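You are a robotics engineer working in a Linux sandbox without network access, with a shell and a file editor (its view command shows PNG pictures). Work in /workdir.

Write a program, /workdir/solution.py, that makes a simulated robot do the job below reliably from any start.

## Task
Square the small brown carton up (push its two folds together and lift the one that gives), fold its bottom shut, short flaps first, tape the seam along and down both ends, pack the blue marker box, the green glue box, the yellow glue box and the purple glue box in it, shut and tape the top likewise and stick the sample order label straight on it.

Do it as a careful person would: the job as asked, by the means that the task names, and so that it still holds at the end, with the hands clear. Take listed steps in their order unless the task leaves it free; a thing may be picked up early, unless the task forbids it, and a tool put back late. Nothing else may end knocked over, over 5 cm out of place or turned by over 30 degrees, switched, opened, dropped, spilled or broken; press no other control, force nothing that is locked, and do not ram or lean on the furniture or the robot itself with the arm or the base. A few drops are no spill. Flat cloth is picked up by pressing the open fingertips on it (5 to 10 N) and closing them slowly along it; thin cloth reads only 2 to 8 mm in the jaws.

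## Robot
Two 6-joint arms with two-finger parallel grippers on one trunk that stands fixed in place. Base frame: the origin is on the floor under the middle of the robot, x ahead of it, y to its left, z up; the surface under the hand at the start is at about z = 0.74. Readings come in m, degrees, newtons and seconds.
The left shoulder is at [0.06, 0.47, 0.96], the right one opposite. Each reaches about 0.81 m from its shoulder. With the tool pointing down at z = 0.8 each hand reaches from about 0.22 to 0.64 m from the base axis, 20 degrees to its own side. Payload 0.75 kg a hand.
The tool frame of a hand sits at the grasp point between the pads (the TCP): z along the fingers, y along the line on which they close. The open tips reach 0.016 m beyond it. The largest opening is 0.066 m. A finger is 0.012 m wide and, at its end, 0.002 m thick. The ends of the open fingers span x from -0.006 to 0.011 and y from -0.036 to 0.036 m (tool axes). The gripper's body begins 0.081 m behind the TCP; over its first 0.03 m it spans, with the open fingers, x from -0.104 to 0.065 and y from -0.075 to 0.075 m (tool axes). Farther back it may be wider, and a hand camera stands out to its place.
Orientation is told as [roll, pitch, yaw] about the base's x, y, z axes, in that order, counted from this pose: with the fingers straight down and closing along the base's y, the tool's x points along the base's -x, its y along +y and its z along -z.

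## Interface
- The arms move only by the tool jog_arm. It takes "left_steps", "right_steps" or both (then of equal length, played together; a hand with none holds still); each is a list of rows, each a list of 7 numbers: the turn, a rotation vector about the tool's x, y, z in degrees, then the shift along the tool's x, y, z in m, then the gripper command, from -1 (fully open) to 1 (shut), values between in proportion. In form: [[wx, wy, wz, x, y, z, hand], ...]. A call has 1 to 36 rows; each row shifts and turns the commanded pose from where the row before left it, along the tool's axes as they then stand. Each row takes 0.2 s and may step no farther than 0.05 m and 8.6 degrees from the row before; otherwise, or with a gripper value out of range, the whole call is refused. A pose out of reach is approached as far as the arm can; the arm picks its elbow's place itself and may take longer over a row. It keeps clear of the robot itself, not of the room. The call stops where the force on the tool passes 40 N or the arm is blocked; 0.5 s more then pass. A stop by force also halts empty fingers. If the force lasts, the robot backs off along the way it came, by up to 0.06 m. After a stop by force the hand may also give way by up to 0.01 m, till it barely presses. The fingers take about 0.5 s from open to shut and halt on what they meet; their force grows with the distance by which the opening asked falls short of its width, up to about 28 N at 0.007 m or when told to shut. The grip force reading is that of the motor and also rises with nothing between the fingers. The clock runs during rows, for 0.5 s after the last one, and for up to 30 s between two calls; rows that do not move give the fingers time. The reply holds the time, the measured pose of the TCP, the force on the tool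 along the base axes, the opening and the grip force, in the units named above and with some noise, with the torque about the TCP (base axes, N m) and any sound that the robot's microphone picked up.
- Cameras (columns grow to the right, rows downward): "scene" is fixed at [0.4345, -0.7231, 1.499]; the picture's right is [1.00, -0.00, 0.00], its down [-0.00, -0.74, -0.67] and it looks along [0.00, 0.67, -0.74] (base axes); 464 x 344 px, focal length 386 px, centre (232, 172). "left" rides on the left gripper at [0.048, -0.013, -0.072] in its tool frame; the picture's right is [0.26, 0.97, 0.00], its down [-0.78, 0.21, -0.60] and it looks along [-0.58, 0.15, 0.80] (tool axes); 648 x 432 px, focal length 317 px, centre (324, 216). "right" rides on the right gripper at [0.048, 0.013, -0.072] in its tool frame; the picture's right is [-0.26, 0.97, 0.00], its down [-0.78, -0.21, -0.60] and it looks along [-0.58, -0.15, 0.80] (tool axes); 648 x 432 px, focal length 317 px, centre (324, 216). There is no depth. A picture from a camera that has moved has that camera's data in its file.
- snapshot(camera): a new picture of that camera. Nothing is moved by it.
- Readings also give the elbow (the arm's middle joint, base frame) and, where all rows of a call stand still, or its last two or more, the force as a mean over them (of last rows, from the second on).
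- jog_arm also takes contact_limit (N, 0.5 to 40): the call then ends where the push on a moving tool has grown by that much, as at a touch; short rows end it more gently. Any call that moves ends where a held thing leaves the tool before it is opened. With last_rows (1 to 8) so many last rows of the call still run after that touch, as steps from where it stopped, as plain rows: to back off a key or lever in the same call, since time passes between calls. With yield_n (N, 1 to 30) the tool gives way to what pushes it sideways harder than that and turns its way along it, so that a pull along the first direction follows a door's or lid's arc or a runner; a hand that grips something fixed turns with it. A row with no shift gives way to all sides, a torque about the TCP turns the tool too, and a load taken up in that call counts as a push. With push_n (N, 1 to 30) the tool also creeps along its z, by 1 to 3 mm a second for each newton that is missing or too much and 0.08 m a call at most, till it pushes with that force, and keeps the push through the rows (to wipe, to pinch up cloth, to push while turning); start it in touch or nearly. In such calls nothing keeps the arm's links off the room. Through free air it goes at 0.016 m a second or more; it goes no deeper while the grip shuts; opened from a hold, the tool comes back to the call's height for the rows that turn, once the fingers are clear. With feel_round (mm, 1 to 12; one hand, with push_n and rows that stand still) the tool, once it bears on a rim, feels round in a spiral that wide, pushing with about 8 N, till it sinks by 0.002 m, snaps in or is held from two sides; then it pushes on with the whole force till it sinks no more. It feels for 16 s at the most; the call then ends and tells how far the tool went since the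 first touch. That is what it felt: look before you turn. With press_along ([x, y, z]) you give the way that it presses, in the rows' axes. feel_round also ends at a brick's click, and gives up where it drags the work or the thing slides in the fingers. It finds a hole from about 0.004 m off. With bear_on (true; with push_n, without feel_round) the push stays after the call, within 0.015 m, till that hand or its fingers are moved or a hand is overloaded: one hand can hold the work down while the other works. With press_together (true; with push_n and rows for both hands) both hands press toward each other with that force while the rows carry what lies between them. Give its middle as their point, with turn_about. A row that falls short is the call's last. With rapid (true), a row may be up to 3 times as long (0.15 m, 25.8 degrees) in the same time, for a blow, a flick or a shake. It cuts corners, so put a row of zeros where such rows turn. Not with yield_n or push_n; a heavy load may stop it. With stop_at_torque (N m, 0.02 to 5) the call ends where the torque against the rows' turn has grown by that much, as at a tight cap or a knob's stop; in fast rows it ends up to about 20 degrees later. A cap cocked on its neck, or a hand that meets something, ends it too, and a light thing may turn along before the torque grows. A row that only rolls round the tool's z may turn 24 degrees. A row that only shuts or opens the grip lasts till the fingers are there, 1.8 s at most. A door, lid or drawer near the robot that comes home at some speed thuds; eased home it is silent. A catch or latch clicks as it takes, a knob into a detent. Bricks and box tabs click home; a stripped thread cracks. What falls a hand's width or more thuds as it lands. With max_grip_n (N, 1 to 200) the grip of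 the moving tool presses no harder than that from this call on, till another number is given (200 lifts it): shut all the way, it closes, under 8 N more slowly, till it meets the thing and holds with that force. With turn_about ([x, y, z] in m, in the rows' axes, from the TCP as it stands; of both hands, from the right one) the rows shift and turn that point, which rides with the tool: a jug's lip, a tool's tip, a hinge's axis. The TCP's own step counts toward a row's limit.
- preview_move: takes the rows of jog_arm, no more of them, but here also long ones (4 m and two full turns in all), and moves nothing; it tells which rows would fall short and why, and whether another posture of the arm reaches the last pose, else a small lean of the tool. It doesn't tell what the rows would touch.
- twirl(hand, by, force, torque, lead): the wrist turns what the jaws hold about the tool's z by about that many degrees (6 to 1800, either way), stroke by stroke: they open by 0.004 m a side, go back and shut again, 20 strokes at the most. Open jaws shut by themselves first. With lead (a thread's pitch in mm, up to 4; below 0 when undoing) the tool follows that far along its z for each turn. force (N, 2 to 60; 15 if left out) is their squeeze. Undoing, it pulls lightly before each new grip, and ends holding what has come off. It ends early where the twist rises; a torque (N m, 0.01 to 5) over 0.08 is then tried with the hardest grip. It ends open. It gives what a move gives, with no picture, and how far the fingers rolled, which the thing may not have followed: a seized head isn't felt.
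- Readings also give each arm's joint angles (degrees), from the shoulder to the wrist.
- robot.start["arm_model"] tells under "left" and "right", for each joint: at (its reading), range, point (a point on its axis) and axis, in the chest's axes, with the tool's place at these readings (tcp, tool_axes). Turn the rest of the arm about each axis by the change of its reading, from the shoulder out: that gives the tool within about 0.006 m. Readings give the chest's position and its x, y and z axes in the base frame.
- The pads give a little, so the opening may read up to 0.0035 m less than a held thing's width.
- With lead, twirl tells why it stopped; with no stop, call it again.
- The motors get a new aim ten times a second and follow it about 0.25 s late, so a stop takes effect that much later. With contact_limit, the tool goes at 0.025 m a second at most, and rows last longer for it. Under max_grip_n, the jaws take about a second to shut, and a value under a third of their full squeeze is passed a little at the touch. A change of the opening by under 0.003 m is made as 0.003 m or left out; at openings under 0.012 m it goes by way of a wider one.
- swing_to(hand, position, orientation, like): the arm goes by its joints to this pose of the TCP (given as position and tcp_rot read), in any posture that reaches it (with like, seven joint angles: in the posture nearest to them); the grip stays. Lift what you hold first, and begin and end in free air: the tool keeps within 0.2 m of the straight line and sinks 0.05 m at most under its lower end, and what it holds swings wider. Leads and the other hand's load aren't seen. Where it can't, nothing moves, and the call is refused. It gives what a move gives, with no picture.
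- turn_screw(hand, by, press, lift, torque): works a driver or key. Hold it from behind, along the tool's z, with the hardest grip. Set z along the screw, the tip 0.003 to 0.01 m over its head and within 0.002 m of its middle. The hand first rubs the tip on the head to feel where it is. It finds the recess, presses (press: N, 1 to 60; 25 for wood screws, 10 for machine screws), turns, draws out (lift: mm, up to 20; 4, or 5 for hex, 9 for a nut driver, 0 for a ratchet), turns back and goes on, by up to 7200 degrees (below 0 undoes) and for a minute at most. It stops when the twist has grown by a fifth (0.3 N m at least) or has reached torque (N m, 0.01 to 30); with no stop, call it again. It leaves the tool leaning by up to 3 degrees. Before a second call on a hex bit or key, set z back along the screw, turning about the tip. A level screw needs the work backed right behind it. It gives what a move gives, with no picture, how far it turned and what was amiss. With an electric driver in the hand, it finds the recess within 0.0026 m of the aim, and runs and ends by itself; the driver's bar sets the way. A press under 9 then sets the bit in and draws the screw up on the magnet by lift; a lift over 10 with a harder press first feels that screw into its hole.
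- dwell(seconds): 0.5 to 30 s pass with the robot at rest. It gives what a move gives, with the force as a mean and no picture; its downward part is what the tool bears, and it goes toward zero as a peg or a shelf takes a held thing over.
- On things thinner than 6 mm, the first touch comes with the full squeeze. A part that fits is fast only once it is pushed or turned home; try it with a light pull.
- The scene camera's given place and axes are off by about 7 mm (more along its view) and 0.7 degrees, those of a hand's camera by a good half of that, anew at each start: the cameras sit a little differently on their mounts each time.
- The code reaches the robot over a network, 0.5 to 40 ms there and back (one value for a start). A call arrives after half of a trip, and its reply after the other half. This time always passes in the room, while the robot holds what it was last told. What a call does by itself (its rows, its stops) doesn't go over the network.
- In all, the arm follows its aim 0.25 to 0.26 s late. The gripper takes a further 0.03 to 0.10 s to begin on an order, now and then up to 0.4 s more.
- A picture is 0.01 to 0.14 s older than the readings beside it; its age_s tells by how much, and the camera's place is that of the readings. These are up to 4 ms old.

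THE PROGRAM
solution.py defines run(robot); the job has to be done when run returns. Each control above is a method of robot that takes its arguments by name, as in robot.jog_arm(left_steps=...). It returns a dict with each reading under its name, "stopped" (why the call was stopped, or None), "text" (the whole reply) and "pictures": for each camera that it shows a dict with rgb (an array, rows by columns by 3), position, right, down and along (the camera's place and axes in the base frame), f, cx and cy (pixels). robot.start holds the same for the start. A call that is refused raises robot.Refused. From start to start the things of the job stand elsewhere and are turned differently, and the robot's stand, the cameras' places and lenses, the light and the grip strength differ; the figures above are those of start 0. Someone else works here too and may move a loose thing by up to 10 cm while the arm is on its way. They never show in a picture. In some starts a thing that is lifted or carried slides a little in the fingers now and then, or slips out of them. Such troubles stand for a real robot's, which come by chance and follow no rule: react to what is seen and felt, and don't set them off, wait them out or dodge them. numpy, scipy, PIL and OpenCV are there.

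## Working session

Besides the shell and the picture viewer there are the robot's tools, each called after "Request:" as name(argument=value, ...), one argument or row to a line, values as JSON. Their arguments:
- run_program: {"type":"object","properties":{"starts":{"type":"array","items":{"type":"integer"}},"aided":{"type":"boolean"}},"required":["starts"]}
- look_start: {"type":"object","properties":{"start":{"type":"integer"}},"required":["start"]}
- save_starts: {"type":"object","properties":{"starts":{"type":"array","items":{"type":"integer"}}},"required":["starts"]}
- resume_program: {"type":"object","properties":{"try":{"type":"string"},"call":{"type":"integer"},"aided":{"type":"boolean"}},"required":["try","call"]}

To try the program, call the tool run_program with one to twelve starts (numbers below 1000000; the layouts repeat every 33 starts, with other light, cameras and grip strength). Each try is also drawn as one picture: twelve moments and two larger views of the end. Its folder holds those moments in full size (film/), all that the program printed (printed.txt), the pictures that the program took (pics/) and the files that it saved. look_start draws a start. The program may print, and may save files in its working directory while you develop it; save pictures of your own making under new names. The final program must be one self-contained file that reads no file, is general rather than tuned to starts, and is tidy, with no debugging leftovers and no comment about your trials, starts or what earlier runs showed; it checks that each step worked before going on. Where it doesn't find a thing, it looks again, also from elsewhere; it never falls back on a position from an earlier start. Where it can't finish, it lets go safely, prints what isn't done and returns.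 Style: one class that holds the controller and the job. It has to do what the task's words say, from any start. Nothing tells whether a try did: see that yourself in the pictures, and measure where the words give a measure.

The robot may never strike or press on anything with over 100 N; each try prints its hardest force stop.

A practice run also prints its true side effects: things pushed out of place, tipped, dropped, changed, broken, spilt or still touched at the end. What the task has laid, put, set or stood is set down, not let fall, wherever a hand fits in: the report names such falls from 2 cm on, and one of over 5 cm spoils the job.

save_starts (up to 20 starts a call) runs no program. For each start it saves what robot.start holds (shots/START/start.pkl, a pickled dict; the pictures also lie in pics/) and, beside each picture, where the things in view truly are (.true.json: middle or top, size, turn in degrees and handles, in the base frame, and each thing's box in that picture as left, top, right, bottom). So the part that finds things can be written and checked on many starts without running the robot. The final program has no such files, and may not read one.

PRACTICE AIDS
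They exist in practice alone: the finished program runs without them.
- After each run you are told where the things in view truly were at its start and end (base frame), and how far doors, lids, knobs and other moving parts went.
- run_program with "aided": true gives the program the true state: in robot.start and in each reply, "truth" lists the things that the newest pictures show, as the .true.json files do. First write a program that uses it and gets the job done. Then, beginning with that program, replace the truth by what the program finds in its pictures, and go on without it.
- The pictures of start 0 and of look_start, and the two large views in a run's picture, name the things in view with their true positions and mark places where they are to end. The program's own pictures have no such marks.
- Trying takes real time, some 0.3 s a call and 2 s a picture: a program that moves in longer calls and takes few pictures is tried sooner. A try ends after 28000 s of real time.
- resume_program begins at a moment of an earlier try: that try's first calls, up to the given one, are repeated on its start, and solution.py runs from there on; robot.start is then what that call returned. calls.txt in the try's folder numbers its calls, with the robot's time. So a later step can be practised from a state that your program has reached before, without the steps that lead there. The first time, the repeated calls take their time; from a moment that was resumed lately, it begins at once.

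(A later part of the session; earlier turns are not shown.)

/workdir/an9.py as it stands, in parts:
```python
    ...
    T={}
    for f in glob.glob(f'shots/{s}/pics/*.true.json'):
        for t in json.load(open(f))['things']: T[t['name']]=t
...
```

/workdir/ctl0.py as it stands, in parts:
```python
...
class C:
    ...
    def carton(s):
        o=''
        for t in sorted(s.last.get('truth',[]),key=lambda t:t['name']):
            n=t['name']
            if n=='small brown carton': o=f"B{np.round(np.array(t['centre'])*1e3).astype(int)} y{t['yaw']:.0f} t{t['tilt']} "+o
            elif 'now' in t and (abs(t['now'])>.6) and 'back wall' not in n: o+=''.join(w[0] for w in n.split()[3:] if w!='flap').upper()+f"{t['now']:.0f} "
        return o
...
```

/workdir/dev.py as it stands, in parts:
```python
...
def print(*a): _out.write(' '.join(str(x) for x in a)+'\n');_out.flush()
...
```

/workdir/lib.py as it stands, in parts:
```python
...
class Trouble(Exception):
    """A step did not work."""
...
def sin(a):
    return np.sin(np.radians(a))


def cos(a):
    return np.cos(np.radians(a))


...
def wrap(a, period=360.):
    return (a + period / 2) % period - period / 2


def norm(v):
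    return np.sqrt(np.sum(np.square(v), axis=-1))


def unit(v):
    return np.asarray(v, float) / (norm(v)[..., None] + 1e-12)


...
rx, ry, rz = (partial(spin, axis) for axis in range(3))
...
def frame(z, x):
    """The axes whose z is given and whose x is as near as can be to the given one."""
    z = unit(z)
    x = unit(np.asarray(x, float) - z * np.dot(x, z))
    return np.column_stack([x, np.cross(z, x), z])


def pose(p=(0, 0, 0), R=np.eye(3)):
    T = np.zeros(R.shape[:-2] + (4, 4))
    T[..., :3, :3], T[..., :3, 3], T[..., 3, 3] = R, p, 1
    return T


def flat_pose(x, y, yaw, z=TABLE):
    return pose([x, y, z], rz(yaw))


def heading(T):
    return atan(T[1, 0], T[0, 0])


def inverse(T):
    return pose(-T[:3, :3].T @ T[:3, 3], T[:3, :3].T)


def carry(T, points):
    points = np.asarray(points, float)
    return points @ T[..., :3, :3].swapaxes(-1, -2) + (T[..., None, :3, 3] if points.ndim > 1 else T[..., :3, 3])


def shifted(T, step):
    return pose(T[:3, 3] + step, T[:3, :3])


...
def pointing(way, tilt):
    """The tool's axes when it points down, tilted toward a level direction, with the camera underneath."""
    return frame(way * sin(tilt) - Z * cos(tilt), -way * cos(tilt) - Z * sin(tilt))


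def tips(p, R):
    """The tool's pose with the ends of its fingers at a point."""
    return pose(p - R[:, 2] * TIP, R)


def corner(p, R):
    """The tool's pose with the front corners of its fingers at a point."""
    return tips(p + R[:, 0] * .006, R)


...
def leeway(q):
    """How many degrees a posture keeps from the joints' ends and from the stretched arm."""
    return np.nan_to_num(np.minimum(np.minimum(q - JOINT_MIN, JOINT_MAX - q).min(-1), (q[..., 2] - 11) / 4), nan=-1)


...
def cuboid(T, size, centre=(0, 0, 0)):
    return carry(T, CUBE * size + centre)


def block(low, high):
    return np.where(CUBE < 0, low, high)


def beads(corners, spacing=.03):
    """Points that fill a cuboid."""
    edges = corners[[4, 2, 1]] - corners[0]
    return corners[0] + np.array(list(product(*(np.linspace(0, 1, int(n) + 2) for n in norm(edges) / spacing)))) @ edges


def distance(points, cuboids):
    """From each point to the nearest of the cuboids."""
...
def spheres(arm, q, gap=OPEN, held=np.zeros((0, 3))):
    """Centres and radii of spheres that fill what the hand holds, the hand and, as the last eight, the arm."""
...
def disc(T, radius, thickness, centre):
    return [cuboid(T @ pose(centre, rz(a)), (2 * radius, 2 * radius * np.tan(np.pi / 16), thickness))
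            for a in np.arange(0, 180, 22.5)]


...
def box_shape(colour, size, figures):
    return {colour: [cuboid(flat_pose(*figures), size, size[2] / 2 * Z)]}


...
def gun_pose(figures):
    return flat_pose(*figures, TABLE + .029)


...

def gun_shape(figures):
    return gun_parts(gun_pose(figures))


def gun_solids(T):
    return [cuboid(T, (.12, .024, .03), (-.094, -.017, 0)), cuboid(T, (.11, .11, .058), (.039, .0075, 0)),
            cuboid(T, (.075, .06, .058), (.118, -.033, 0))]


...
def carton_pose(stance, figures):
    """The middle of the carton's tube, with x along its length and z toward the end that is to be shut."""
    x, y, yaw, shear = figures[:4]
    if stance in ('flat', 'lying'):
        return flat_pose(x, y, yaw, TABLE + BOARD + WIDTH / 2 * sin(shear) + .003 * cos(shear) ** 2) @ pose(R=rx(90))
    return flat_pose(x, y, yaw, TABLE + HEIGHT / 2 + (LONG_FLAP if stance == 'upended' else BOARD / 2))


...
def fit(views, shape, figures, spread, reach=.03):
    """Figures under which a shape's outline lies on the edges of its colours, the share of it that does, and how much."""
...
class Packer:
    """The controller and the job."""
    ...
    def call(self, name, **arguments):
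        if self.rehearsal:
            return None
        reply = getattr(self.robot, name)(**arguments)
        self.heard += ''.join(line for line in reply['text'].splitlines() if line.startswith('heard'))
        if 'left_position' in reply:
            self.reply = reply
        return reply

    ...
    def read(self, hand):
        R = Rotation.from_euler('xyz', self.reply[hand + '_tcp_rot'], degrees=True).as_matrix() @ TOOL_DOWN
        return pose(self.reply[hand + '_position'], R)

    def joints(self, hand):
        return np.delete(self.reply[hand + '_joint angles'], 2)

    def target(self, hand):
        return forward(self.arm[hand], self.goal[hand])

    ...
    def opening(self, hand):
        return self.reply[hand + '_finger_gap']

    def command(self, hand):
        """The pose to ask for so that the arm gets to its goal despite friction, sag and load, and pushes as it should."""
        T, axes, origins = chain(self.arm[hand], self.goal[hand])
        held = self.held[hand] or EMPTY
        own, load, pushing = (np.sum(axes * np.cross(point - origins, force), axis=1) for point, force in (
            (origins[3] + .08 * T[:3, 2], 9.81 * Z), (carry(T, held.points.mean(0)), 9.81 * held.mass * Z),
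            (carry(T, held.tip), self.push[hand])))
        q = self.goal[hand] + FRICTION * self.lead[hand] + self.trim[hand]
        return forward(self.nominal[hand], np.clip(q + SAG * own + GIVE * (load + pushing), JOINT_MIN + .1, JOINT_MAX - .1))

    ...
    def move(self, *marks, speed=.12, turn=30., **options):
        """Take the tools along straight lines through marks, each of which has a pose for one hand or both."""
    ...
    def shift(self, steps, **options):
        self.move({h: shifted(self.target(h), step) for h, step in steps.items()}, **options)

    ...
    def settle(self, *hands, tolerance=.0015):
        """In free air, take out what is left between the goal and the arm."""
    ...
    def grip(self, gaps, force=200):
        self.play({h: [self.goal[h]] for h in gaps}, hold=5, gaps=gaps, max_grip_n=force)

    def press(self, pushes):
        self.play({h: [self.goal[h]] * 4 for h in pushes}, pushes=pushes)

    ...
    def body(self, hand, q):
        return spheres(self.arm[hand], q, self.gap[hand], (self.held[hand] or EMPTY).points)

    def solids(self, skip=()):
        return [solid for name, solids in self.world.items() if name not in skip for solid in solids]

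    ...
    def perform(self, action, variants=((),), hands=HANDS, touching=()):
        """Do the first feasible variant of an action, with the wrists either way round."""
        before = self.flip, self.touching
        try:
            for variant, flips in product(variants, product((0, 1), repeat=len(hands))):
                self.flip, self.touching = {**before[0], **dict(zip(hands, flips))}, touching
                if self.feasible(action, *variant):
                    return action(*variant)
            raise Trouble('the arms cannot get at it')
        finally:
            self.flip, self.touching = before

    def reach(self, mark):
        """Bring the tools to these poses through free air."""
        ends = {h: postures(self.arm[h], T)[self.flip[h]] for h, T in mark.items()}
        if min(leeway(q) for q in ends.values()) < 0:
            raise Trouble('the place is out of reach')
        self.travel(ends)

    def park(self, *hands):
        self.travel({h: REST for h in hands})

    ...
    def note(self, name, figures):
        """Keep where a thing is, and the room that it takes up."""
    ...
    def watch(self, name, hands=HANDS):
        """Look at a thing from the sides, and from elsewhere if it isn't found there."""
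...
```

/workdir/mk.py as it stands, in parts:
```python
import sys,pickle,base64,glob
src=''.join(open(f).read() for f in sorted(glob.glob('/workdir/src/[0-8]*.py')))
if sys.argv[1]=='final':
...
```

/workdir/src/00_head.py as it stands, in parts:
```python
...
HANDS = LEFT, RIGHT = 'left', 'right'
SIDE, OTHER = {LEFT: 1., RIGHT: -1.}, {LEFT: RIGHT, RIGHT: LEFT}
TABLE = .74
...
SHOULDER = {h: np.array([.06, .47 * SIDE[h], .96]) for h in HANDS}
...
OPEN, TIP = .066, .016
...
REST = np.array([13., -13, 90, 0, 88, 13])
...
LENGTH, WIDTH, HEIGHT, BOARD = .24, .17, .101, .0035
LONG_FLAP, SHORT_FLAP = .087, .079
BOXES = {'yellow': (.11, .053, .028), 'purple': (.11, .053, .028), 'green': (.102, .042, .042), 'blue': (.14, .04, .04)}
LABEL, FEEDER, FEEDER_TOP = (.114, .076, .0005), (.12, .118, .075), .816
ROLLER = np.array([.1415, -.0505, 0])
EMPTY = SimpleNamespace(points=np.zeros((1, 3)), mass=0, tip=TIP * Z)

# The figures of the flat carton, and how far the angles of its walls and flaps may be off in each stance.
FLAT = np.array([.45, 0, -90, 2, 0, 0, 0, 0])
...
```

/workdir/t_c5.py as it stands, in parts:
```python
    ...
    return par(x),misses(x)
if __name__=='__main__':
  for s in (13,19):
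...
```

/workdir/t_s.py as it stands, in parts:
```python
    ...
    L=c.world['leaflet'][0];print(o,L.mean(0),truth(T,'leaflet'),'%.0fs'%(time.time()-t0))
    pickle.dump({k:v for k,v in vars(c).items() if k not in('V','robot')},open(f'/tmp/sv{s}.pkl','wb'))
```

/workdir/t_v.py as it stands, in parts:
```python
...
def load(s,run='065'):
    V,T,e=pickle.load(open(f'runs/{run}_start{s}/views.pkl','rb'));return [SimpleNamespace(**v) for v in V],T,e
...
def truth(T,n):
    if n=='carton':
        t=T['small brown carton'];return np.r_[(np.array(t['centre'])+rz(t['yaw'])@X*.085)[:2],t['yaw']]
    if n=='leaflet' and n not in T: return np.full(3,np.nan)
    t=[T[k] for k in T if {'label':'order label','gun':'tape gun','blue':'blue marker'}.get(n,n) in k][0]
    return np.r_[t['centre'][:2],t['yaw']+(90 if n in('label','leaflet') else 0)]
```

```bash
cd /workdir && grep -h STOP runs/*/out.txt | sed 's/STOP [0-9]* //' | cut -c1-170 | sed 's/[0-9.]\+/N/g' | sort | uniq -c | sort -rn | head -8; grep -h heard runs/04[4-7]*/out.txt | head -4
cat > src/40_boxes.py <<'E'

    # ---- The boxes

    def pick(self, name, hand, turn, tilt, back=0.):
        """Take a box across its width, with the tool tilted along it."""
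        def at(z):
            way = rz(self.place[name][2] + turn) @ X
            return {hand: pose(np.r_[self.place[name][:2], TABLE + size[2] - .004 + z] - back * way, pointing(way, tilt))}

        size, self.gap[hand] = BOXES[name], OPEN
        self.park(OTHER[hand])
        self.reach(at(.1))
        self.confirm(name, hand)
        self.move(at(.045))
        self.settle(hand)
        self.move(at(0), speed=.08)
        self.grip({hand: 0}, force=10)
        self.expect(abs(self.opening(hand) - size[1]) < .006, f'the {name} box is not in the fingers')
        box = inverse(self.tool(hand)) @ flat_pose(*self.place[name][:2], self.place[name][2] + turn)
        self.held[hand] = SimpleNamespace(name=name, pose=box, points=beads(cuboid(box, size, (size[2] / 2 + .004) * Z)),
                                          width=size[1], mass=.08, tip=TIP * Z)
        del self.world[name]
        self.move(at(.07))

    def put(self, hand, figures):
        """Set the box in a hand down on the table."""
        box = self.held[hand]
        low = flat_pose(*figures, TABLE + .001) @ inverse(box.pose)
        self.reach({hand: shifted(low, .07 * Z)})
        self.move({hand: low}, speed=.08)
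        self.grip({hand: OPEN})
        self.held[hand] = None
        self.shift({hand: .08 * Z})
        self.note(box.name, figures)

    def fetch(self, name):
        """Take a box in the way that suits its place in the carton."""
        self.perform(partial(self.pick, name, LEFT), product((0, 180), PACKING[name][3:]), [LEFT], [name])

    def put_aside(self, name, zones):
        """Move a box out of the zones, to a place from which it can be packed."""
        def free(figures):
            points = beads(box_shape(name, BOXES[name], figures)[name][0], .02)
            return (distance(points, zones).min() > .01 and distance(points, self.solids([name, 'table'])).min() > .028
                    and distance(points, [self.table]).max() == 0)

        def land(hand, *figures):
            self.put(hand, figures)
            if self.rehearsal:
                self.perform(partial(self.fetch, name), hands=())

        def carry_off(hand, *grasp):
            self.pick(name, hand, *grasp)
            self.perform(partial(land, hand), spots, [hand])

        spots = sorted(product(np.arange(.24, .62, .02), np.arange(.2, .6, .02), (-90, -45, 0, 45, 90, 180)),
                       key=lambda f: np.hypot(f[0] - .3, f[1] - .55) + (f[2] % 90) / 1000)
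        spots = list(filter(free, spots))
        grasps = sorted(product([LEFT], (0, 180, -15, 15, 165, 195, -25, 25, 155, 205), (10, 25, 35, 45, 52), (0, .025)),
                        key=lambda g: 2 * abs(wrap(g[1], 180)) + g[2] + 500 * g[3])
        self.perform(carry_off, grasps, [LEFT], [name])

    def make_room(self):
        """Clear the boxes out of the carton's way, and bring it to where it can be squared up."""
        def workable(figures):
            self.world = {name: solids for name, solids in self.world.items() if name not in BOXES}
            self.drag(figures)
            self.square()
            self.upend()

        here = self.place['carton'][:3]
        places = sorted(product(np.arange(.4, .5, .02), np.arange(-.13, .1, .02), range(-110, -69, 10)),
                        key=lambda f: norm((f - np.array([.44, -.06, -90])) * [1, 1, .003]))
        goal = next((np.array(f) for f in [here] + places if self.feasible(workable, np.array(f))), None)
        self.expect(goal is not None, 'there is no room to square the carton up')
        zones = [cuboid(flat_pose(*f), (.42, .285, .1)) for f in np.linspace(here, goal, 5)]
        zones += [cuboid(flat_pose(*goal), (.2, .13, .1), -.26 * X), cuboid(flat_pose(*goal), (.32, .5, .1), (-.085, -.1, 0)),
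                  cuboid(flat_pose(*WORK), (.14, .3, .1), .14 * Y), *disc(flat_pose(*WORK), .175, .1, (0, 0, 0))]
        for name in sorted(BOXES, key=lambda name: -self.place[name][1]):
            if distance(beads(self.world[name][0], .02), zones).min() < .002:
                self.put_aside(name, zones)
        self.zones = zones
        self.drag(goal)

    def pack(self, name):
        """Set a box into its place in the carton."""
        def lower(lean, turn):
            def at(z, aside=0., more=0):
                box = floor @ pose((0, aside, z), ry(-lean - more) @ rx(roll)) @ pose(-height * Z, rz(yaw + turn))
                return {LEFT: box @ inverse(self.held[LEFT].pose)}

            height = BOXES[name][2] - .004
            floor = flat_pose(*self.place['carton'][:3], TABLE + .005 + height) @ pose(middle)
            off, up = -.03 if roll else .025, TABLE + 0 - floor[2, 3]
            way = [at(up + .26, off, 12), at(up + .19, off, 6), at(up + .13, off / 2), at(.03)]
            self.reach(way[0])
            self.move(*way[1:], speed=.1)
            self.move(at(0), speed=.03)
            self.grip({LEFT: min(OPEN, self.held[LEFT].width + .008)})
            self.held[LEFT] = None
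            self.move(*way[::-1])

        middle, yaw, roll = PACKING[name][:3]
        if not self.feasible(self.fetch, name):
            self.put_aside(name, self.zones)
        self.fetch(name)
        self.perform(lower, product((0, 3, 6, 9), (0, 180) if roll else (0,)), [LEFT], ['carton'])
        del self.place[name]
E
cat > src/50_carton.py <<'E'

    # ---- The carton

    def rim(self):
        """The middle of the upper end of the standing carton."""
        return carton_pose(self.stance, self.place['carton']) @ pose(HEIGHT / 2 * Z)

    def foresee(self, stance, figures, long=0., short=0.):
        """Note how the carton should stand after a motion."""
        self.stance = stance
        self.note('carton', [*figures[:3], 2 if stance == 'flat' else 90, long, short, long, short])
        if self.rehearsal:
            points = np.vstack([beads(part) for part in self.world['carton']])
            if distance(points, self.solids(('carton', 'table', 'stand'))).min() < .004:
                raise Trouble('the carton would touch something')

    def drag(self, goal):
        """Slide the flat carton under the fingertips of both hands."""
        def slide(tilt):
            def at(figures, z):
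                points = {h: carry(flat_pose(*figures), (-.15 * SIDE[h], -.04, .011 + z)) for h in HANDS}
                return {h: tips(p, pointing(unit((p - SHOULDER[h]) * [1, 1, 0]), tilt)) for h, p in points.items()}

            self.gap = {h: .004 for h in HANDS}
            self.reach(at(self.place['carton'][:3], .06))
            self.confirm('carton', *HANDS)
            way = np.linspace(self.place['carton'][:3], goal, 4)
            self.move(at(way[0], .001), speed=.06)
            self.press({h: -7 * Z for h in HANDS})
            self.move(*(at(figures, .001) for figures in way[1:]), speed=.04, turn=10)
            self.move(at(goal, .06), pushes={h: 0 * Z for h in HANDS})
            for figures in way[1:]:
                self.foresee('flat', figures)

        for _ in range(3):
            if norm((self.place['carton'][:3] - goal) * [1, 1, .003]) > .012:
                self.perform(slide, [(0,), (9,)], touching=['carton'])
                self.watch('carton')

    def square(self):
        """Push the folds together, lift the right one, and bend the walls beyond square so that they stay there."""
        def left(out, z, tilt=17):
            return {LEFT: T @ corner(np.array([-.206 - out, 0, z]), pointing(X, tilt))}

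        def right(out, z):
            return {RIGHT: T @ corner(np.array([.206 + out, 0, z]), pointing(-X, 18))}

        def around(pivot, radius, angle, tilt):
            return {RIGHT: T @ corner((pivot, 0, BOARD) + radius * ry(-angle) @ X, pointing(-X, tilt))}

        def top(angle, z=0.):
            return {LEFT: T @ tips((-.145, 0, BOARD + z) + WIDTH * ry(-angle) @ X, pointing(X, 15))}

        def action():
            nonlocal T
            T, self.gap = flat_pose(*self.place['carton'][:3]), {h: OPEN for h in HANDS}
            self.reach({**left(.012, .08), **right(.012, .08)})
            self.confirm('carton', *HANDS)
            T = flat_pose(*self.place['carton'][:3])
            self.move({**left(.012, .012), **right(.012, .0145)}, speed=.08)
            self.move(*({**left(out, .004), **right(out, .0065)} for out in (.012, .004)), speed=.03)
            self.settle(*HANDS, tolerance=.0007)
            self.move({**left(-.004, .004), **right(0, .0065)}, right(-.012, .0065), speed=.03)
            for angle, span, tilt in (4, .396, 22), (9, .39, 30), (12, .385, 35), (14, .378, 35), (16, .37, 35):
                self.move(around(-.206, span, angle, tilt), speed=.04)
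                ends = [carry(self.tool(h), (-.006, 0, TIP)) for h in HANDS]
                if norm(ends[0] - ends[1]) < .395 and angle > 4:
                    break
            else:
                self.expect(False, 'the carton does not open')
            self.move(*({**around(.035, .16, angle, 30), **left(0, .001 + .012 * sin(tilt), tilt)}
                        for angle, tilt in ((45, 25), (55, 35), (65, 42), (75, 45), (82, 45))), speed=.05)
            self.move(left(.1, .08, 45), left(.14, .2, 35), speed=.15)
            self.move(*(around(.035, .161, angle, 25) for angle in (90, 100)), {**around(.035, .161, 110, 25), **top(90, .06)},
                      {**around(.035, .161, 118, 25), **top(118, .06)}, speed=.1)
            self.move(top(118), top(129, -.002), speed=.05)
            self.shift({RIGHT: .06 * T[:3, 0] + .08 * Z})
            self.call('dwell', seconds=4)
            self.move(top(120), top(110), top(100), top(90), top(90, .05), speed=.08)
            self.foresee('lying', [*carry(T, -WIDTH / 2 * X)[:2], heading(T)])

        T = None
        self.perform(action, touching=['carton'])
        self.watch('carton')
        self.expect(abs(self.place['carton'][3] - 90) < 12, 'the carton is not square')

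    def upend(self):
        """Take the carton by its short bottom flaps and stand it on its top flaps."""
        def action(lean, *end):
            def at(angle, lift=0., back=0.):
                start, share = self.place['carton'], angle / 90
                p = (1 - share) * carry(carton_pose('lying', start), .117 * Z)[:2] + share * np.array(end)
                T = flat_pose(*p, (1 - share) * start[2] - 90 * share, TABLE + .254 * sin(angle) + .0883 * cos(angle) + lift)
                R = pointing(Y, 90 - lean)
                return {h: T @ pose(R=rx(-angle)) @ pose(-.1215 * SIDE[h] * X - back * R[:, 2], R) for h in HANDS}

            self.gap = {h: .04 for h in HANDS}
            self.reach(at(0, back=.07))
            self.confirm('carton', *HANDS)
            self.move(at(0, back=.04))
            self.settle(*HANDS)
            self.move(at(0), speed=.06)
            self.grip({h: 0 for h in HANDS})
            self.move(*(at(angle, .02) for angle in range(0, 91, 15)), speed=.1)
            self.move(at(90), speed=.04)
            self.grip({h: .03 for h in HANDS})
            self.shift({h: .04 * Z - .03 * X for h in HANDS})
            self.foresee('upended', [*end, -90])

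        self.perform(action, product((27, 22, 32), (.385, .37), (0,)), touching=['carton'])
        self.watch('carton')

    def crease(self, goal=None):
        """Fold both short flaps in and pinch them against their walls. They may serve to turn the carton to a goal."""
        def action(*leans):
            def at(x, z, gap=OPEN):
                mark = {}
                for hand, lean in zip(HANDS, leans):
                    point = np.array([SIDE[hand] * (x - .1215 - gap / 2), lean / 400 - .02, z - BOARD])
                    mark[hand] = self.rim() @ tips(point, pointing(Y, lean * np.interp(x, [-.05, .04], [2, 1])))
                return mark

            self.gap = {h: OPEN for h in HANDS}
            self.reach(at(-.05, .06))
            self.move(*(at(.055 * sin(a) - .004 * cos(a), .055 * cos(a) + .004 * sin(a)) for a in (-15, 0, 20, 40, 60, 80, 95)),
                      at(.05, -.022), speed=.06)
            self.insist(at(.005, -.022, .008), gaps={h: .008 for h in HANDS}, speed=.02, max_grip_n=200)
            self.grip({h: 0 for h in HANDS})
            self.call('dwell', seconds=3)
            start, marks = self.place['carton'], []
            for figures in np.linspace(start[:3], start[:3] if goal is None else goal, 5):
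                self.foresee(self.stance, figures, start[4], 100)
                marks.append(at(.005, -.012, .008))
            if goal is not None:
                self.move(*marks, at(.005, -.02, .008), speed=.08)
            self.insist(at(.052, -.022), gaps={h: OPEN for h in HANDS}, speed=.03)
            self.move(at(.052, .02), at(-.03, .03))

        self.perform(action, product((0, 10), (18, 22)), touching=['carton'])
        self.watch('carton')

    def insist(self, mark, **options):
        """A move in which the fingers may lose their touch with the work."""
        for _ in range(4):
            try:
                return self.move(mark, **options)
            except Trouble as trouble:
                if 'left the tool' not in str(trouble):
                    raise
        raise Trouble('the fingers keep losing their hold')

    def fold(self):
        """Fold both long flaps in at once, and hold them down till their creases have taken it."""
        def action(most):
            def at(a, z=0.):
                p = rx(a) @ (0, .002, .062) + (0, .0865, z + .002)
                tilt = np.interp(a, [0, 70], [20, most])
                return {h: self.rim() @ corner(p * (1, SIDE[h], 1), pointing(-SIDE[h] * Y, tilt)) for h in HANDS}

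            first, self.gap = min(self.place['carton'][[4, 6]].min(), 0) - 18, {h: OPEN for h in HANDS}
            self.reach(at(first, .05))
            self.move(at(first))
            self.move(*(at(a) for a in np.linspace(first, 92, 9)[1:]), speed=.05)
            self.call('dwell', seconds=4)
            self.move(at(75), at(50), at(30), at(30, .04), speed=.08)
            self.foresee(self.stance, self.place['carton'], 52, 100)

        self.perform(action, [(48,), (44,), (40,)], touching=['carton'])
        self.watch('carton')
        self.expect(self.place['carton'][[4, 6]].min() > 35, 'the long flaps do not stay in')

    def turn_over(self):
        """Clamp the carton by its long walls. The right hand rolls it over, with the left fingertips for a pivot."""
        def action(*goal):
            def at(angle, lift=0., out=0.):
                z = max(.106 * cos(angle), -.0845 * cos(angle)) + .1233 * abs(sin(angle)) + lift
                T = flat_pose(*(start + angle / 180 * (goal - start)), TABLE + z)
                down, dip = ry(angle) @ -Z, np.interp(angle, [0, 60, 120, 180], [7, 0, 0, -9])
                return {LEFT: T @ tips((.0883 + out) * Y, pointing(-Y, 81)),
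                        RIGHT: T @ tips(-(.0883 + out) * Y, frame(Y * cos(dip) + down * sin(dip), -down) @ rz(12))}

            start, across, self.gap = self.place['carton'][:3], self.rim()[:3, 1], {LEFT: 0, RIGHT: OPEN}
            self.reach(at(0, .04, .035))
            self.move(at(0, 0, .02), at(0, 0, .006))
            self.settle(*HANDS)
            self.move(at(0), speed=.03)
            self.press({h: -14 * SIDE[h] * across for h in HANDS})
            self.move(at(0, .02), speed=.04)
            self.move(*(at(angle, .02) for angle in range(15, 181, 15)), speed=.08, turn=25)
            self.move(at(180, -.001), speed=.03)
            self.press({h: 0 * Z for h in HANDS})
            self.move(at(180, 0, .025), at(180, .04, .035), speed=.05)
            self.foresee('upright', goal)

        self.perform(action, [WORK], touching=['carton'])
        self.watch('carton')

    def flare(self):
        """Bend the top flaps outward, so that there is room for the hand between them."""
        def action(side, half, flap, turns):
            def at(a, up=0., back=0.):
                return {h: self.rim() @ tips(SIDE[h] * side * (half + flap * sin(a) + .031 - back) + (flap * cos(a) - .018 + up) * Z, R)
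                        for h, R in zip(HANDS, turns)}

            self.gap = {h: OPEN for h in HANDS}
            self.reach(at(0, .04, .015))
            self.move(at(0, 0, .015))
            self.move(at(0), at(12), at(25), at(38), speed=.05)
            self.call('dwell', seconds=3)
            self.move(at(15), at(15, .04))

        self.perform(partial(action, Y, .0865, LONG_FLAP), [([pointing(-X, -t)] * 2,) for t in (10, 18)], touching=['carton'])
        self.foresee('upright', self.place['carton'], -19)
        self.perform(partial(action, -X, .1215, SHORT_FLAP), [([pointing(-Y, 0), pointing(Y, t)],) for t in (25, 32, 39)],
                     touching=['carton'])
        self.foresee('upright', self.place['carton'], -19, -19)
        self.watch('carton')
E
cat > src/60_tape.py <<'E'

    # ---- The tape

    def take_gun(self):
        """Take the gun by its handle, at a slant at which the butt comes to rest on the hand."""
        def at(z):
            return {RIGHT: shifted(gun_pose(self.place['gun']) @ gun_grasp(50), z * Z)}

        self.gap[RIGHT] = .05
        self.reach(at(.07))
        self.confirm('gun', RIGHT)
        self.move(at(.04))
        self.settle(RIGHT)
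        self.move(at(0), speed=.06)
        self.settle(RIGHT)
        self.grip({RIGHT: 0})
        self.expect(abs(self.opening(RIGHT) - .023) < .006, 'the gun is not in the fingers')
        self.hold_gun(inverse(gun_grasp(55)))
        del self.world['gun']
        self.move(at(.08), speed=.05)

    def hold_gun(self, T):
        points = np.vstack([beads(solid) for solid in gun_solids(T)])
        self.held[RIGHT] = SimpleNamespace(name='gun', pose=T, points=points, width=.024, mass=.4, tip=carry(T, ROLLER))

    def return_gun(self):
        low = gun_pose(self.place['gun']) @ inverse(self.held[RIGHT].pose)
        self.reach({RIGHT: shifted(low, .08 * Z)})
        self.move({RIGHT: shifted(low, .012 * Z)})
        self.move({RIGHT: shifted(low, -.001 * Z)}, speed=.03)
        self.held[RIGHT] = None
        self.grip({RIGHT: .05})
        self.shift({RIGHT: .08 * Z})
        self.note('gun', self.place['gun'])

    def stroke(self):
        """Roll the tape up the far end, along the seam and down the near end, while the left hand holds the flaps."""
        def gun(x, z, rise, y=0.):
            R = np.column_stack([ry(rise) @ X, ry(rise) @ Z, -Y])
            return {RIGHT: top @ pose((x, y, z) - R @ ROLLER, R) @ inverse(self.held[RIGHT].pose)}

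        def over(z):
            return {LEFT: top @ tips(np.array([-.06, 0, z]), pointing(X, 30))}

        def beside(z, y=.06):
            return {LEFT: top @ corner(np.array([.04, y, z]), pointing(-Y, 40))}

        top, self.gap[LEFT] = self.rim() @ pose(.002 * Z), OPEN
        along = top[:3, 0]
        self.reach(over(.1))
        self.move(over(.004), speed=.05)
        self.press({LEFT: -18 * Z})
        self.foresee(self.stance, self.place['carton'], 90, 100)
        self.reach(gun(.175, .0, 78))
        self.move(gun(.15, -.055, 80), speed=.08)
        self.settle(RIGHT)
        self.heard = ''
        self.move(gun(.135, -.055, 80), speed=.03)
        self.press({RIGHT: -9 * along})
        self.move(gun(.135, -.02, 78), gun(.135, 0, 76), speed=.03)
        self.move(gun(.133, .008, 74), gun(.125, .015, 72), speed=.03, pushes={RIGHT: -3 * Z})
        self.move(gun(.11, .012, 70), speed=.03, pushes={RIGHT: -9 * Z})
        self.move(gun(.02, .012, 70), speed=.04)
        self.move(over(.05), pushes={LEFT: 0 * Z})
        self.move({LEFT: shifted(over(.06)[LEFT], .12 * top[:3, 1])}, beside(.05))
        self.move(beside(.002), speed=.04, pushes={LEFT: -15 * Z})
        self.move(gun(-.06, .012, 60), gun(-.118, .012, 50), speed=.05)
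        self.move(gun(-.133, .009, 46), gun(-.142, 0, 43), gun(-.14, -.008, 42), speed=.03, pushes={RIGHT: 0 * Z})
        self.move(gun(-.135, -.012, 40), speed=.03, pushes={RIGHT: 9 * along})
        self.move(gun(-.135, -.055, 38), speed=.03)
        self.move(gun(-.16, -.05, 45), speed=.04, pushes={RIGHT: 0 * Z})
        self.move(gun(-.175, 0, 55), gun(-.19, .04, 55, -.06), speed=.04)
        self.move(beside(.06), pushes={LEFT: 0 * Z})

    def tape(self):
        self.park(LEFT)
        if not self.held[RIGHT]:
            self.perform(self.take_gun, hands=[RIGHT], touching=['gun', 'table'])
        self.perform(self.stroke, touching=['carton'])
        self.park(LEFT)
        self.perform(self.return_gun, hands=[RIGHT], touching=['table'])
        self.watch('carton')
        self.expect(self.place['carton'][[4, 6]].min() > 75, 'the tape does not hold the flaps')
E
cat > src/70_label.py <<'E'

    # ---- The label

    def take_label(self, turn):
        """Pinch the end of the label that stands out from the feeder, and draw it off."""
        def at(x, z):
            T = flat_pose(*self.place['label'], FEEDER_TOP - .001)
            return {RIGHT: T @ tips(np.array([x, 0, z]), frame(ry(15) @ X, -turn * Y))}

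        self.gap[RIGHT] = .024
        self.reach(at(-.085, .04))
        self.move(at(-.07, 0))
        self.settle(RIGHT)
        self.move(at(-.042, 0), speed=.04)
        self.settle(RIGHT)
        self.grip({RIGHT: 0})
        sheet = inverse(self.tool(RIGHT)) @ flat_pose(*self.place['label'], FEEDER_TOP)
        self.held[RIGHT] = SimpleNamespace(name='label', pose=sheet, points=beads(cuboid(sheet, (*LABEL[:2], .05), -.01 * Z)),
                                           width=0, mass=0, tip=TIP * Z, turn=turn)
        del self.world['label']
        self.move(at(-.05, .01), at(-.07, .06), at(-.09, .1), speed=.06)

    def stick_label(self):
        """Lay the label on the right flap, far edge first, and rub it down with the left hand."""
        def lay(a, dip, z=0.):
            return {RIGHT: top @ tips((.057, 0, z) - .098 * ry(a) @ X, frame(ry(dip) @ X, -turn * Y))}

        def rub(x, z, y=0.):
            return {LEFT: top @ corner(np.array([x, y, z]), pointing(-Y, 50))}

        top, turn, self.gap[LEFT] = self.rim() @ pose((0, -.04, .002)), self.held[RIGHT].turn, .03
        self.reach(lay(38, 25, .04))
        self.settle(RIGHT)
        self.move(lay(38, 25), lay(28, 28), lay(18, 35), lay(9, 40), speed=.03)
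        self.held[RIGHT] = None
        self.reach(rub(.03, .05, .08))
        self.move(rub(.03, .03), rub(.03, .001), speed=.05)
        self.press({LEFT: -8 * Z})
        self.grip({RIGHT: .008})
        self.shift({RIGHT: -.025 * top[:3, 0] + .004 * Z}, speed=.03)
        self.shift({RIGHT: top[:3, :3] @ (-.02, -.1, .06)}, speed=.06)
        self.move(rub(-.035, .001), speed=.04)
        self.move(rub(-.035, .06, .05), pushes={LEFT: 0 * Z})

    def label(self):
        def action(turn):
            self.take_label(turn)
            self.perform(self.stick_label, touching=['carton'])

        self.park(LEFT)
        self.watch('label', [RIGHT])
        self.perform(action, [(1,), (-1,)], [RIGHT], ['label', 'feeder'])
E
cat > src/80_job.py <<'E'

    # ---- The job

    def steps(self):
        return {'look over the table': self.survey,
                'make room': self.make_room,
                'square the carton up': self.square,
                'stand it on its top': self.upend,
                'fold the short bottom flaps': partial(self.crease, WORK),
                'fold the long bottom flaps': self.fold,
                'tape the bottom': self.tape,
                'turn the carton over': self.turn_over,
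                'spread the top flaps': self.flare,
                **{f'pack the {name} box': partial(self.pack, name) for name in BOXES},
                'fold the short top flaps': self.crease,
                'fold the long top flaps': self.fold,
                'tape the top': self.tape,
                'stick the label on': self.label,
                'take the hands away': partial(self.park, *HANDS)}
E
python3 - <<'E'
def sub(f,a,b):
    s=open(f).read();assert a in s,(f,a);open(f,'w').write(s.replace(a,b,1))
import os;os.chdir('/workdir')
sub('src/00_head.py',"EMPTY = SimpleNamespace(points=np.zeros((1, 3)), mass=0, tip=TIP * Z)\n","""EMPTY = SimpleNamespace(points=np.zeros((1, 3)), width=0, mass=0, tip=TIP * Z)

# Where both hands can work all round the carton. For each box: its place and yaw in the carton, its roll and the tool's tilt.
WORK = np.array([.385, .01, -25])
PACKING = {'yellow': ((.031, -.026, 0), -90, 0, 22), 'purple': ((-.031, -.026, 0), -90, 0, 22),
           'green': ((0, .045, .006), 0, 18, 0), 'blue': ((0, -.004, .036), -90, 0, 22)}
""")
sub('src/20_plan.py',"        return spheres(self.arm[hand], q, self.gap[hand], (self.held[hand] or EMPTY).points)","        held = self.held[hand] or EMPTY\n        return spheres(self.arm[hand], q, max(self.gap[hand], held.width), held.points)")
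sub('src/06_solid.py',"def gun_shape(",'''def gun_grasp(slant):
    return pose([-.055, -.017, -.003], pointing(-X, -slant))


def gun_shape(''')
E
cat > dry.py <<'E'
"""kinematic dry run of the whole job on layouts; everything goes as foreseen"""
import lib,sys,json,glob,pickle,time,traceback,os
from lib import *
np.set_printoptions(precision=3,suppress=True,linewidth=220)
def layout(s):
    T={}
    for f in glob.glob(f'shots/{s}/pics/*.true.json'):
        for t in json.load(open(f))['things']: T[t['name']]=t
    for f in glob.glob(f'runs/065_start{s}/views.pkl'): T.update(pickle.load(open(f,'rb'))[1])
    if os.path.exists('layouts.pkl'): T.update(pickle.load(open('layouts.pkl','rb')).get(s,{}).get('T',{}))
    return T
from t_v import truth
class D(Packer):
    def __init__(c,s):
        Packer.__init__(c,SimpleNamespace(start={h+k:v for h in HANDS for k,v in(('_tcp_rot',[0,0,0]),('_position',[0,0,0]),('_joint angles',[0]*7),('_finger_gap',0))}))
        c.goal={h:REST for h in HANDS};T=layout(s);c.why={};c.adrift={h:False for h in HANDS};c.moved=[]
        c.mount={h:pose([.048,-.013*SIDE[h],-.072],frame([-.58,.15*SIDE[h],.8],[.26*SIDE[h],.97,0])) for h in HANDS}
        for n in('carton','gun','label',*BOXES):
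            try: f=truth(T,n)
            except (IndexError,KeyError):
                if n!='gun': raise Trouble('no '+n)
                f=np.array([.45,-.58,0])
            if n in('label','gun'): f[2]=wrap(f[2],180)
            c.note(n,np.r_[f,FLAT[3:]] if n=='carton' else f)
        P=np.vstack([np.vstack(c.world[n]) for n in c.world if n in c.place and n!='gun'])
        dy=np.clip(c.place['carton'][1]+.085,-.1,.12)
        c.table=block([P[:,0].min()-.03,-.7,0],[.8,max(P[:,1].max()+.01,.47),1]);c.world['leaflet']=[cuboid(flat_pose(max(.62,c.place['carton'][0]+.25),0,0)@pose(R=ry(35)),(.03,.5,.34),(.01,0,.17))]
        L=pickle.load(open('layouts.pkl','rb')).get(s) if os.path.exists('layouts.pkl') else None
        if os.path.exists(f'/tmp/sv{s}.pkl'): L=pickle.load(open(f'/tmp/sv{s}.pkl','rb'))
        if L: c.table=L['table'];c.world['leaflet']=L['world']['leaflet']
    def survey(c): pass
    def call(c,*a,**k): pass
    def expect(c,good,t):
        if 'no room' in t and not good: raise Trouble(t)
    def tool(c,h): return c.target(h)
    def confirm(c,*a): pass
    def picture(c,h): pass
    def recognise(c,*a): return True
    def put_aside(c,n,z):
        Packer.put_aside(c,n,z);c.moved.append(n[0]+'(%.2f,%.2f,%.0f)'%tuple(c.place[n]))
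    def play(c,paths,hold=1,gaps=None,pushes=None,**o):
        if c.rehearsal: return c.imagine(paths,gaps or {})
        c.gap.update(gaps or {})
        for h in paths: c.goal[h]=paths[h][-1]
    def joints(c,h): return getattr(c,'goal',{h:REST})[h]
    def imagine(c,paths,gaps):
        try: Packer.imagine(c,paths,gaps)
        except Trouble as e:
            x=''
            for h in paths:
                q=np.array(paths[h])
                if h in str(e) and 'limits' in str(e): x=str(np.round(q[np.minimum(leeway(q)-2.5,np.abs(q[:,4])-10).argmin()]))
                if h in str(e) and 'touch' in str(e):
                    ce,r=c.body(h,q);x=str({n:(round(d.min(),3),int(d.min(0).argmin())-len(r)) for n in c.world if n not in c.touching for d in [distance(ce,c.world[n])-r] if d.min()<.001})
            raise Trouble(str(e)+' '+x)
    def feasible(c,action,*v):
        def a(*v):
            try: action(*v)
            except Trouble as e:
                tb=[f for f in traceback.extract_tb(e.__traceback__) if f.filename.endswith('lib.py') and f.name not in('move','reach','travel','play','imagine','shift','perform','park','grip','press','insist')]
                if 'cannot get at' not in str(e): WHY.append((tb[-1].lineno if tb else 0,str(e),v,dict(c.flip)))
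                raise
        return Packer.feasible(c,a,*v)
WHY=[]
SRC=open('lib.py').read().split('\n')
def go(s,verbose=6,start=None,stop=None):
    t0=time.time()
    try: c=D(s)
    except Trouble as e: return f'{s} {e}'
    o=f'{s:2d} '
    for title,step in c.steps().items():
        WHY.clear();f0=c.place['carton'][:3]
        try: step()
        except Trouble as e:
            o+=f'{c.moved} FAIL {title}: {e}';seen=set()
            for l,w,v,fl in sorted(WHY,key=lambda w:-w[0]):
                if (l,w[:22]) not in seen and len(seen)<verbose: seen.add((l,w[:22]));o+=f'\n      {SRC[l-1].strip()[:70]} | {w} {list(fl.values())}'
            return o
        if title=='make room': o+=f"{f0}->{c.place['carton'][:3]} "
    return o+' '.join(c.moved)+' ok %.0fs'%(time.time()-t0)
if __name__=='__main__':
    from multiprocessing import Pool
    S=[int(a) for a in sys.argv[1:]] or range(33)
    with Pool(2) as p:
        for o in p.imap(partial(go,verbose=6 if len(S)<4 else 2),S): print(o,flush=True)
E
export OMP_NUM_THREADS=1; python3 mk.py lib && timeout 500 python3 dry.py 26 13
```

```text
      7 stopped in row N (right hand): the force on the tool passed its limit at N N (the readings are from after the stop); the commanded pose is now the measured one
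      5 stopped in row N (left hand): the arm was blocked (hand on something outside); the commanded pose is now the measured one
      4 stopped in row N (left hand): the force on the tool passed its limit at N N (the readings are from after the stop); the commanded pose is now the measured one
      4 stopped in row N (left hand): the force on the tool changed by as much as was asked; the commanded pose now lies on the row's line, as far along as the tool got
      3 stopped in row N (right hand): the force on the tool changed by as much as was asked; the commanded pose now lies on the row's line, as far along as the tool got
      2 stopped in row N (left hand): the held thing left the tool; the commanded pose is now the measured one
      1 stopped in row N (right hand): the held thing left the tool; the commanded pose is now the measured one
      1 stopped in row N (right hand): the arm was blocked; the commanded pose is now the measured one
138 ['heard: rip, rip, rip, rip']
150 ['heard: snap']
155 ['heard: rip']
161 ['heard: rip']
26 [  0.49  -0.13 -84.  ]->[  0.46  -0.07 -90.  ] ['y(0.38,0.46,-90)'] FAIL tape the bottom: the arms cannot get at it
      self.reach(gun(.175, .0, 78)) | the place is out of reach [0, 0]
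13 [  0.48  -0.01 -90.  ]->[   0.46   -0.01 -100.  ] ['b(0.32,0.40,-90)'] FAIL tape the bottom: the arms cannot get at it
      self.move(at(.08), speed=.05) | the right arm would touch something {'feeder': (np.float64(0.0), -66)} [0]
      self.move(at(0), speed=.06) | the right arm cannot follow its way [1]
```

```bash
cd /workdir && cat > ed.py <<'E'
import os
os.chdir('/workdir')
def sub(f,a,b):
    import glob
    f=glob.glob(f'src/{f}*')[0] if f[0].isdigit() else f
    s=open(f).read();assert s.count(a)==1,(f,s.count(a),a);open(f,'w').write(s.replace(a,b,1))
E
python3 - <<'E'
from ed import *
sub('60',"""        self.hold_gun(inverse(gun_grasp(55)))
        del self.world['gun']
        self.move(at(.08), speed=.05)

    def hold_gun(self, T):
        points = np.vstack([beads(solid) for solid in gun_solids(T)])
        self.held[RIGHT] = SimpleNamespace(name='gun', pose=T, points=points, width=.024, mass=.4, tip=carry(T, ROLLER))
""","""        self.hold_gun(inverse(gun_grasp(55)), bulk=False)
        del self.world['gun']
        self.move(at(.09), speed=.05)
        self.hold_gun(self.held[RIGHT].pose)

    def hold_gun(self, T, bulk=True):
        \"\"\"Note how the gun sits in the hand. On its way up from its place or down to it, its bulk is known to fit.\"\"\"
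        points = np.vstack([beads(solid) for solid in gun_solids(T)]) if bulk else carry(T, [(.02, 0, 0)])
        self.held[RIGHT] = SimpleNamespace(name='gun', pose=T, points=points, width=.024, mass=.4, tip=carry(T, ROLLER))
""")
sub('60',"""        self.reach({RIGHT: shifted(low, .08 * Z)})
""","""        self.reach({RIGHT: shifted(low, .09 * Z)})
        self.hold_gun(self.held[RIGHT].pose, bulk=False)
""")
sub('60',"self.reach(gun(.175, .0, 78))","self.reach(gun(.165, -.035, 78, -.02))")
E
python3 mk.py lib; cat > t_w.py <<'E'
from dry import *
import lib
class M(D):
    def imagine(c,paths,gaps):
        Packer.imagine(c,paths,gaps)
        for h in paths:
            q=np.array(paths[h]);LOG.append((min(leeway(q).min(),np.abs(q[:,4]).min()-7.5),h[0],))
    def feasible(c,action,*v):
        n=len(LOG);ok=Packer.feasible(c,action,*v)
        if not ok: del LOG[n:]
        return ok
LOG=[]
def one(w):
    o=f'{w} '
    lib.WORK[:]=w
    for title,stance,f,fl in(('fold the short bottom flaps','upended',(.385,0,-90),(0,0)),('fold the long bottom flaps','upended',w,(0,100)),('tape the bottom','upended',w,(52,100)),('turn the carton over','upended',w,(90,100)),('spread the top flaps','upright',w,(0,0)),*[(f'pack the {n} box','upright',w,(-19,-19)) for n in BOXES],('fold the short top flaps','upright',w,(-19,-19)),('fold the long top flaps','upright',w,(-19,100)),('tape the top','upright',w,(52,100)),('stick the label on','upright',w,(90,100))):
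        c=M(26)
        for n in BOXES: del c.world[n]
        if 'pack' in title: c.note(title.split()[2],(.35,.45,-90))
        c.foresee(stance,f,*fl);LOG.clear()
        ok=c.feasible(c.steps()[title]);o+=''.join(x[0] for x in title.split() if x!='the')+(' %2.0f%s '%min(LOG) if ok else ' --- ')
    return o
if __name__=='__main__':
    from multiprocessing import Pool
    with Pool(2) as p:
        for o in p.imap(one,eval(sys.argv[1])): print(o,flush=True)
E
export OMP_NUM_THREADS=1; timeout 550 python3 t_w.py "list(product((.37,.385,.40),(-.02,.01,.04),(-35,-25,-15)))"
```

```text
(0.37, -0.02, -35) fsbf 13r flbf --- tb --- tco --- stf  3l pyb  3l ppb 14l pgb  4l pbb 11l fstf 15r fltf --- tt --- slo  9l 
(0.37, -0.02, -25) fsbf 10r flbf  6r tb --- tco  8r stf 13r pyb  6l ppb 15l pgb  3l pbb 12l fstf 12r fltf  3r tt --- slo 12l 
(0.37, -0.02, -15) fsbf  7r flbf 12l tb --- tco 13r stf  8r pyb 10l ppb 15l pgb --- pbb 14l fstf  9r fltf 14r tt --- slo 15l 
(0.37, 0.01, -35) fsbf 10r flbf  7l tb --- tco --- stf --- pyb  9l ppb 16l pgb  8l pbb 14l fstf 13r fltf --- tt --- slo  7r 
(0.37, 0.01, -25) fsbf  7r flbf  5r tb --- tco  9r stf 11r pyb 11l ppb 17l pgb  6l pbb 15l fstf 10r fltf  4r tt --- slo 13r 
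(0.37, 0.01, -15) fsbf  4r flbf 14l tb --- tco 14r stf  4r pyb 12l ppb 17l pgb  3l pbb 16l fstf  6r fltf 12r tt --- slo 16r 
(0.37, 0.04, -35) fsbf  7r flbf  4r tb --- tco --- stf --- pyb 12l ppb 18l pgb 11l pbb 16l fstf 10r fltf  4r tt --- slo --- 
(0.37, 0.04, -25) fsbf  3r flbf  6r tb --- tco 10r stf  8l pyb 14l ppb 18l pgb 10l pbb 17l fstf  6r fltf  5r tt --- slo  9r 
(0.37, 0.04, -15) fsbf --- flbf 15r tb --- tco 15r stf  5r pyb 15l ppb 19l pgb  9l pbb 18l fstf --- fltf 10r tt --- slo 13r 
(0.385, -0.02, -35) fsbf 11r flbf --- tb --- tco --- stf --- pyb  3l ppb 13l pgb  5l pbb 10l fstf 14r fltf --- tt --- slo  7l 
(0.385, -0.02, -25) fsbf  9r flbf  7l tb --- tco  9r stf 11r pyb  3l ppb 14l pgb  4l pbb 11l fstf 11r fltf  4r tt --- slo 11l 
(0.385, -0.02, -15) fsbf  3r flbf 11l tb --- tco 15r stf  5r pyb  7l ppb 14l pgb --- pbb 13l fstf  7r fltf 15r tt --- slo 14l 
(0.385, 0.01, -35) fsbf  9r flbf  4l tb --- tco --- stf --- pyb  8l ppb 15l pgb  7l pbb 13l fstf 11r fltf --- tt --- slo  6r 
(0.385, 0.01, -25) fsbf  5r flbf  7r tb --- tco 10r stf  9r pyb 10l ppb 16l pgb  4l pbb 14l fstf  8r fltf  5r tt --- slo 12r 
(0.385, 0.01, -15) fsbf --- flbf 13l tb --- tco 16r stf  6r pyb 11l ppb 16l pgb  3l pbb 15l fstf  5r fltf 13r tt --- slo 16l 
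(0.385, 0.04, -35) fsbf  5r flbf  4r tb --- tco --- stf --- pyb 11l ppb 17l pgb 11l pbb 15l fstf  8r fltf  5r tt --- slo --- 
(0.385, 0.04, -25) fsbf --- flbf  7r tb --- tco 10r stf  6r pyb 12l ppb 18l pgb  9l pbb 16l fstf  3r fltf  7r tt --- slo  8r 
(0.385, 0.04, -15) fsbf --- flbf 15l tb --- tco 17r stf  6r pyb 14l ppb 18l pgb  8l pbb 17l fstf --- fltf 11r tt --- slo 13r 
(0.4, -0.02, -35) fsbf 10r flbf --- tb --- tco --- stf --- pyb  3l ppb 12l pgb  3l pbb  8l fstf 12r fltf --- tt --- slo  4l 
(0.4, -0.02, -25) fsbf  7r flbf  5l tb --- tco  9l stf  9r pyb  3l ppb 13l pgb --- pbb 10l fstf 10r fltf  5r tt --- slo  9l 
(0.4, -0.02, -15) fsbf  4r flbf 10l tb --- tco 16r stf  6r pyb  3l ppb 13l pgb --- pbb 12l fstf  3r fltf 15l tt --- slo 12l 
(0.4, 0.01, -35) fsbf  7r flbf --- tb --- tco --- stf --- pyb  4l ppb 14l pgb  5l pbb 11l fstf 10r fltf --- tt --- slo  6r 
(0.4, 0.01, -25) fsbf  4r flbf  8l tb --- tco 11r stf  7r pyb  8l ppb 15l pgb  5l pbb 13l fstf  6r fltf  4r tt --- slo 12r 
(0.4, 0.01, -15) fsbf --- flbf 12l tb --- tco 17r stf  7r pyb 10l ppb 15l pgb  3l pbb 14l fstf --- fltf 14r tt --- slo 14l 
(0.4, 0.04, -35) fsbf  3r flbf  5r tb --- tco --- stf --- pyb 10l ppb 16l pgb 10l pbb 14l fstf  7r fltf  6r tt --- slo --- 
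(0.4, 0.04, -25) fsbf --- flbf  9r tb --- tco 11r stf  5l pyb 11l ppb 17l pgb  8l pbb 15l fstf --- fltf  4r tt --- slo  8r 
(0.4, 0.04, -15) fsbf --- flbf 14l tb --- tco 18r stf --- pyb 13l ppb 17l pgb  6l pbb 16l fstf --- fltf 12r tt --- slo 13r 
```

```bash
cd /workdir && export OMP_NUM_THREADS=1; timeout 500 python3 dry.py 26
```

```text
26 [  0.49  -0.13 -84.  ]->[  0.46  -0.07 -90.  ] ['y(0.38,0.46,-90)'] FAIL tape the bottom: the arms cannot get at it
      self.move(gun(.02, .012, 70), speed=.04) | the arms would meet  [0, 0]
      self.reach(gun(.165, -.035, 78, -.02)) | the right arm would come to its limits [  39.   29.   50. -174.  -65.  149.] [0, 1]
```

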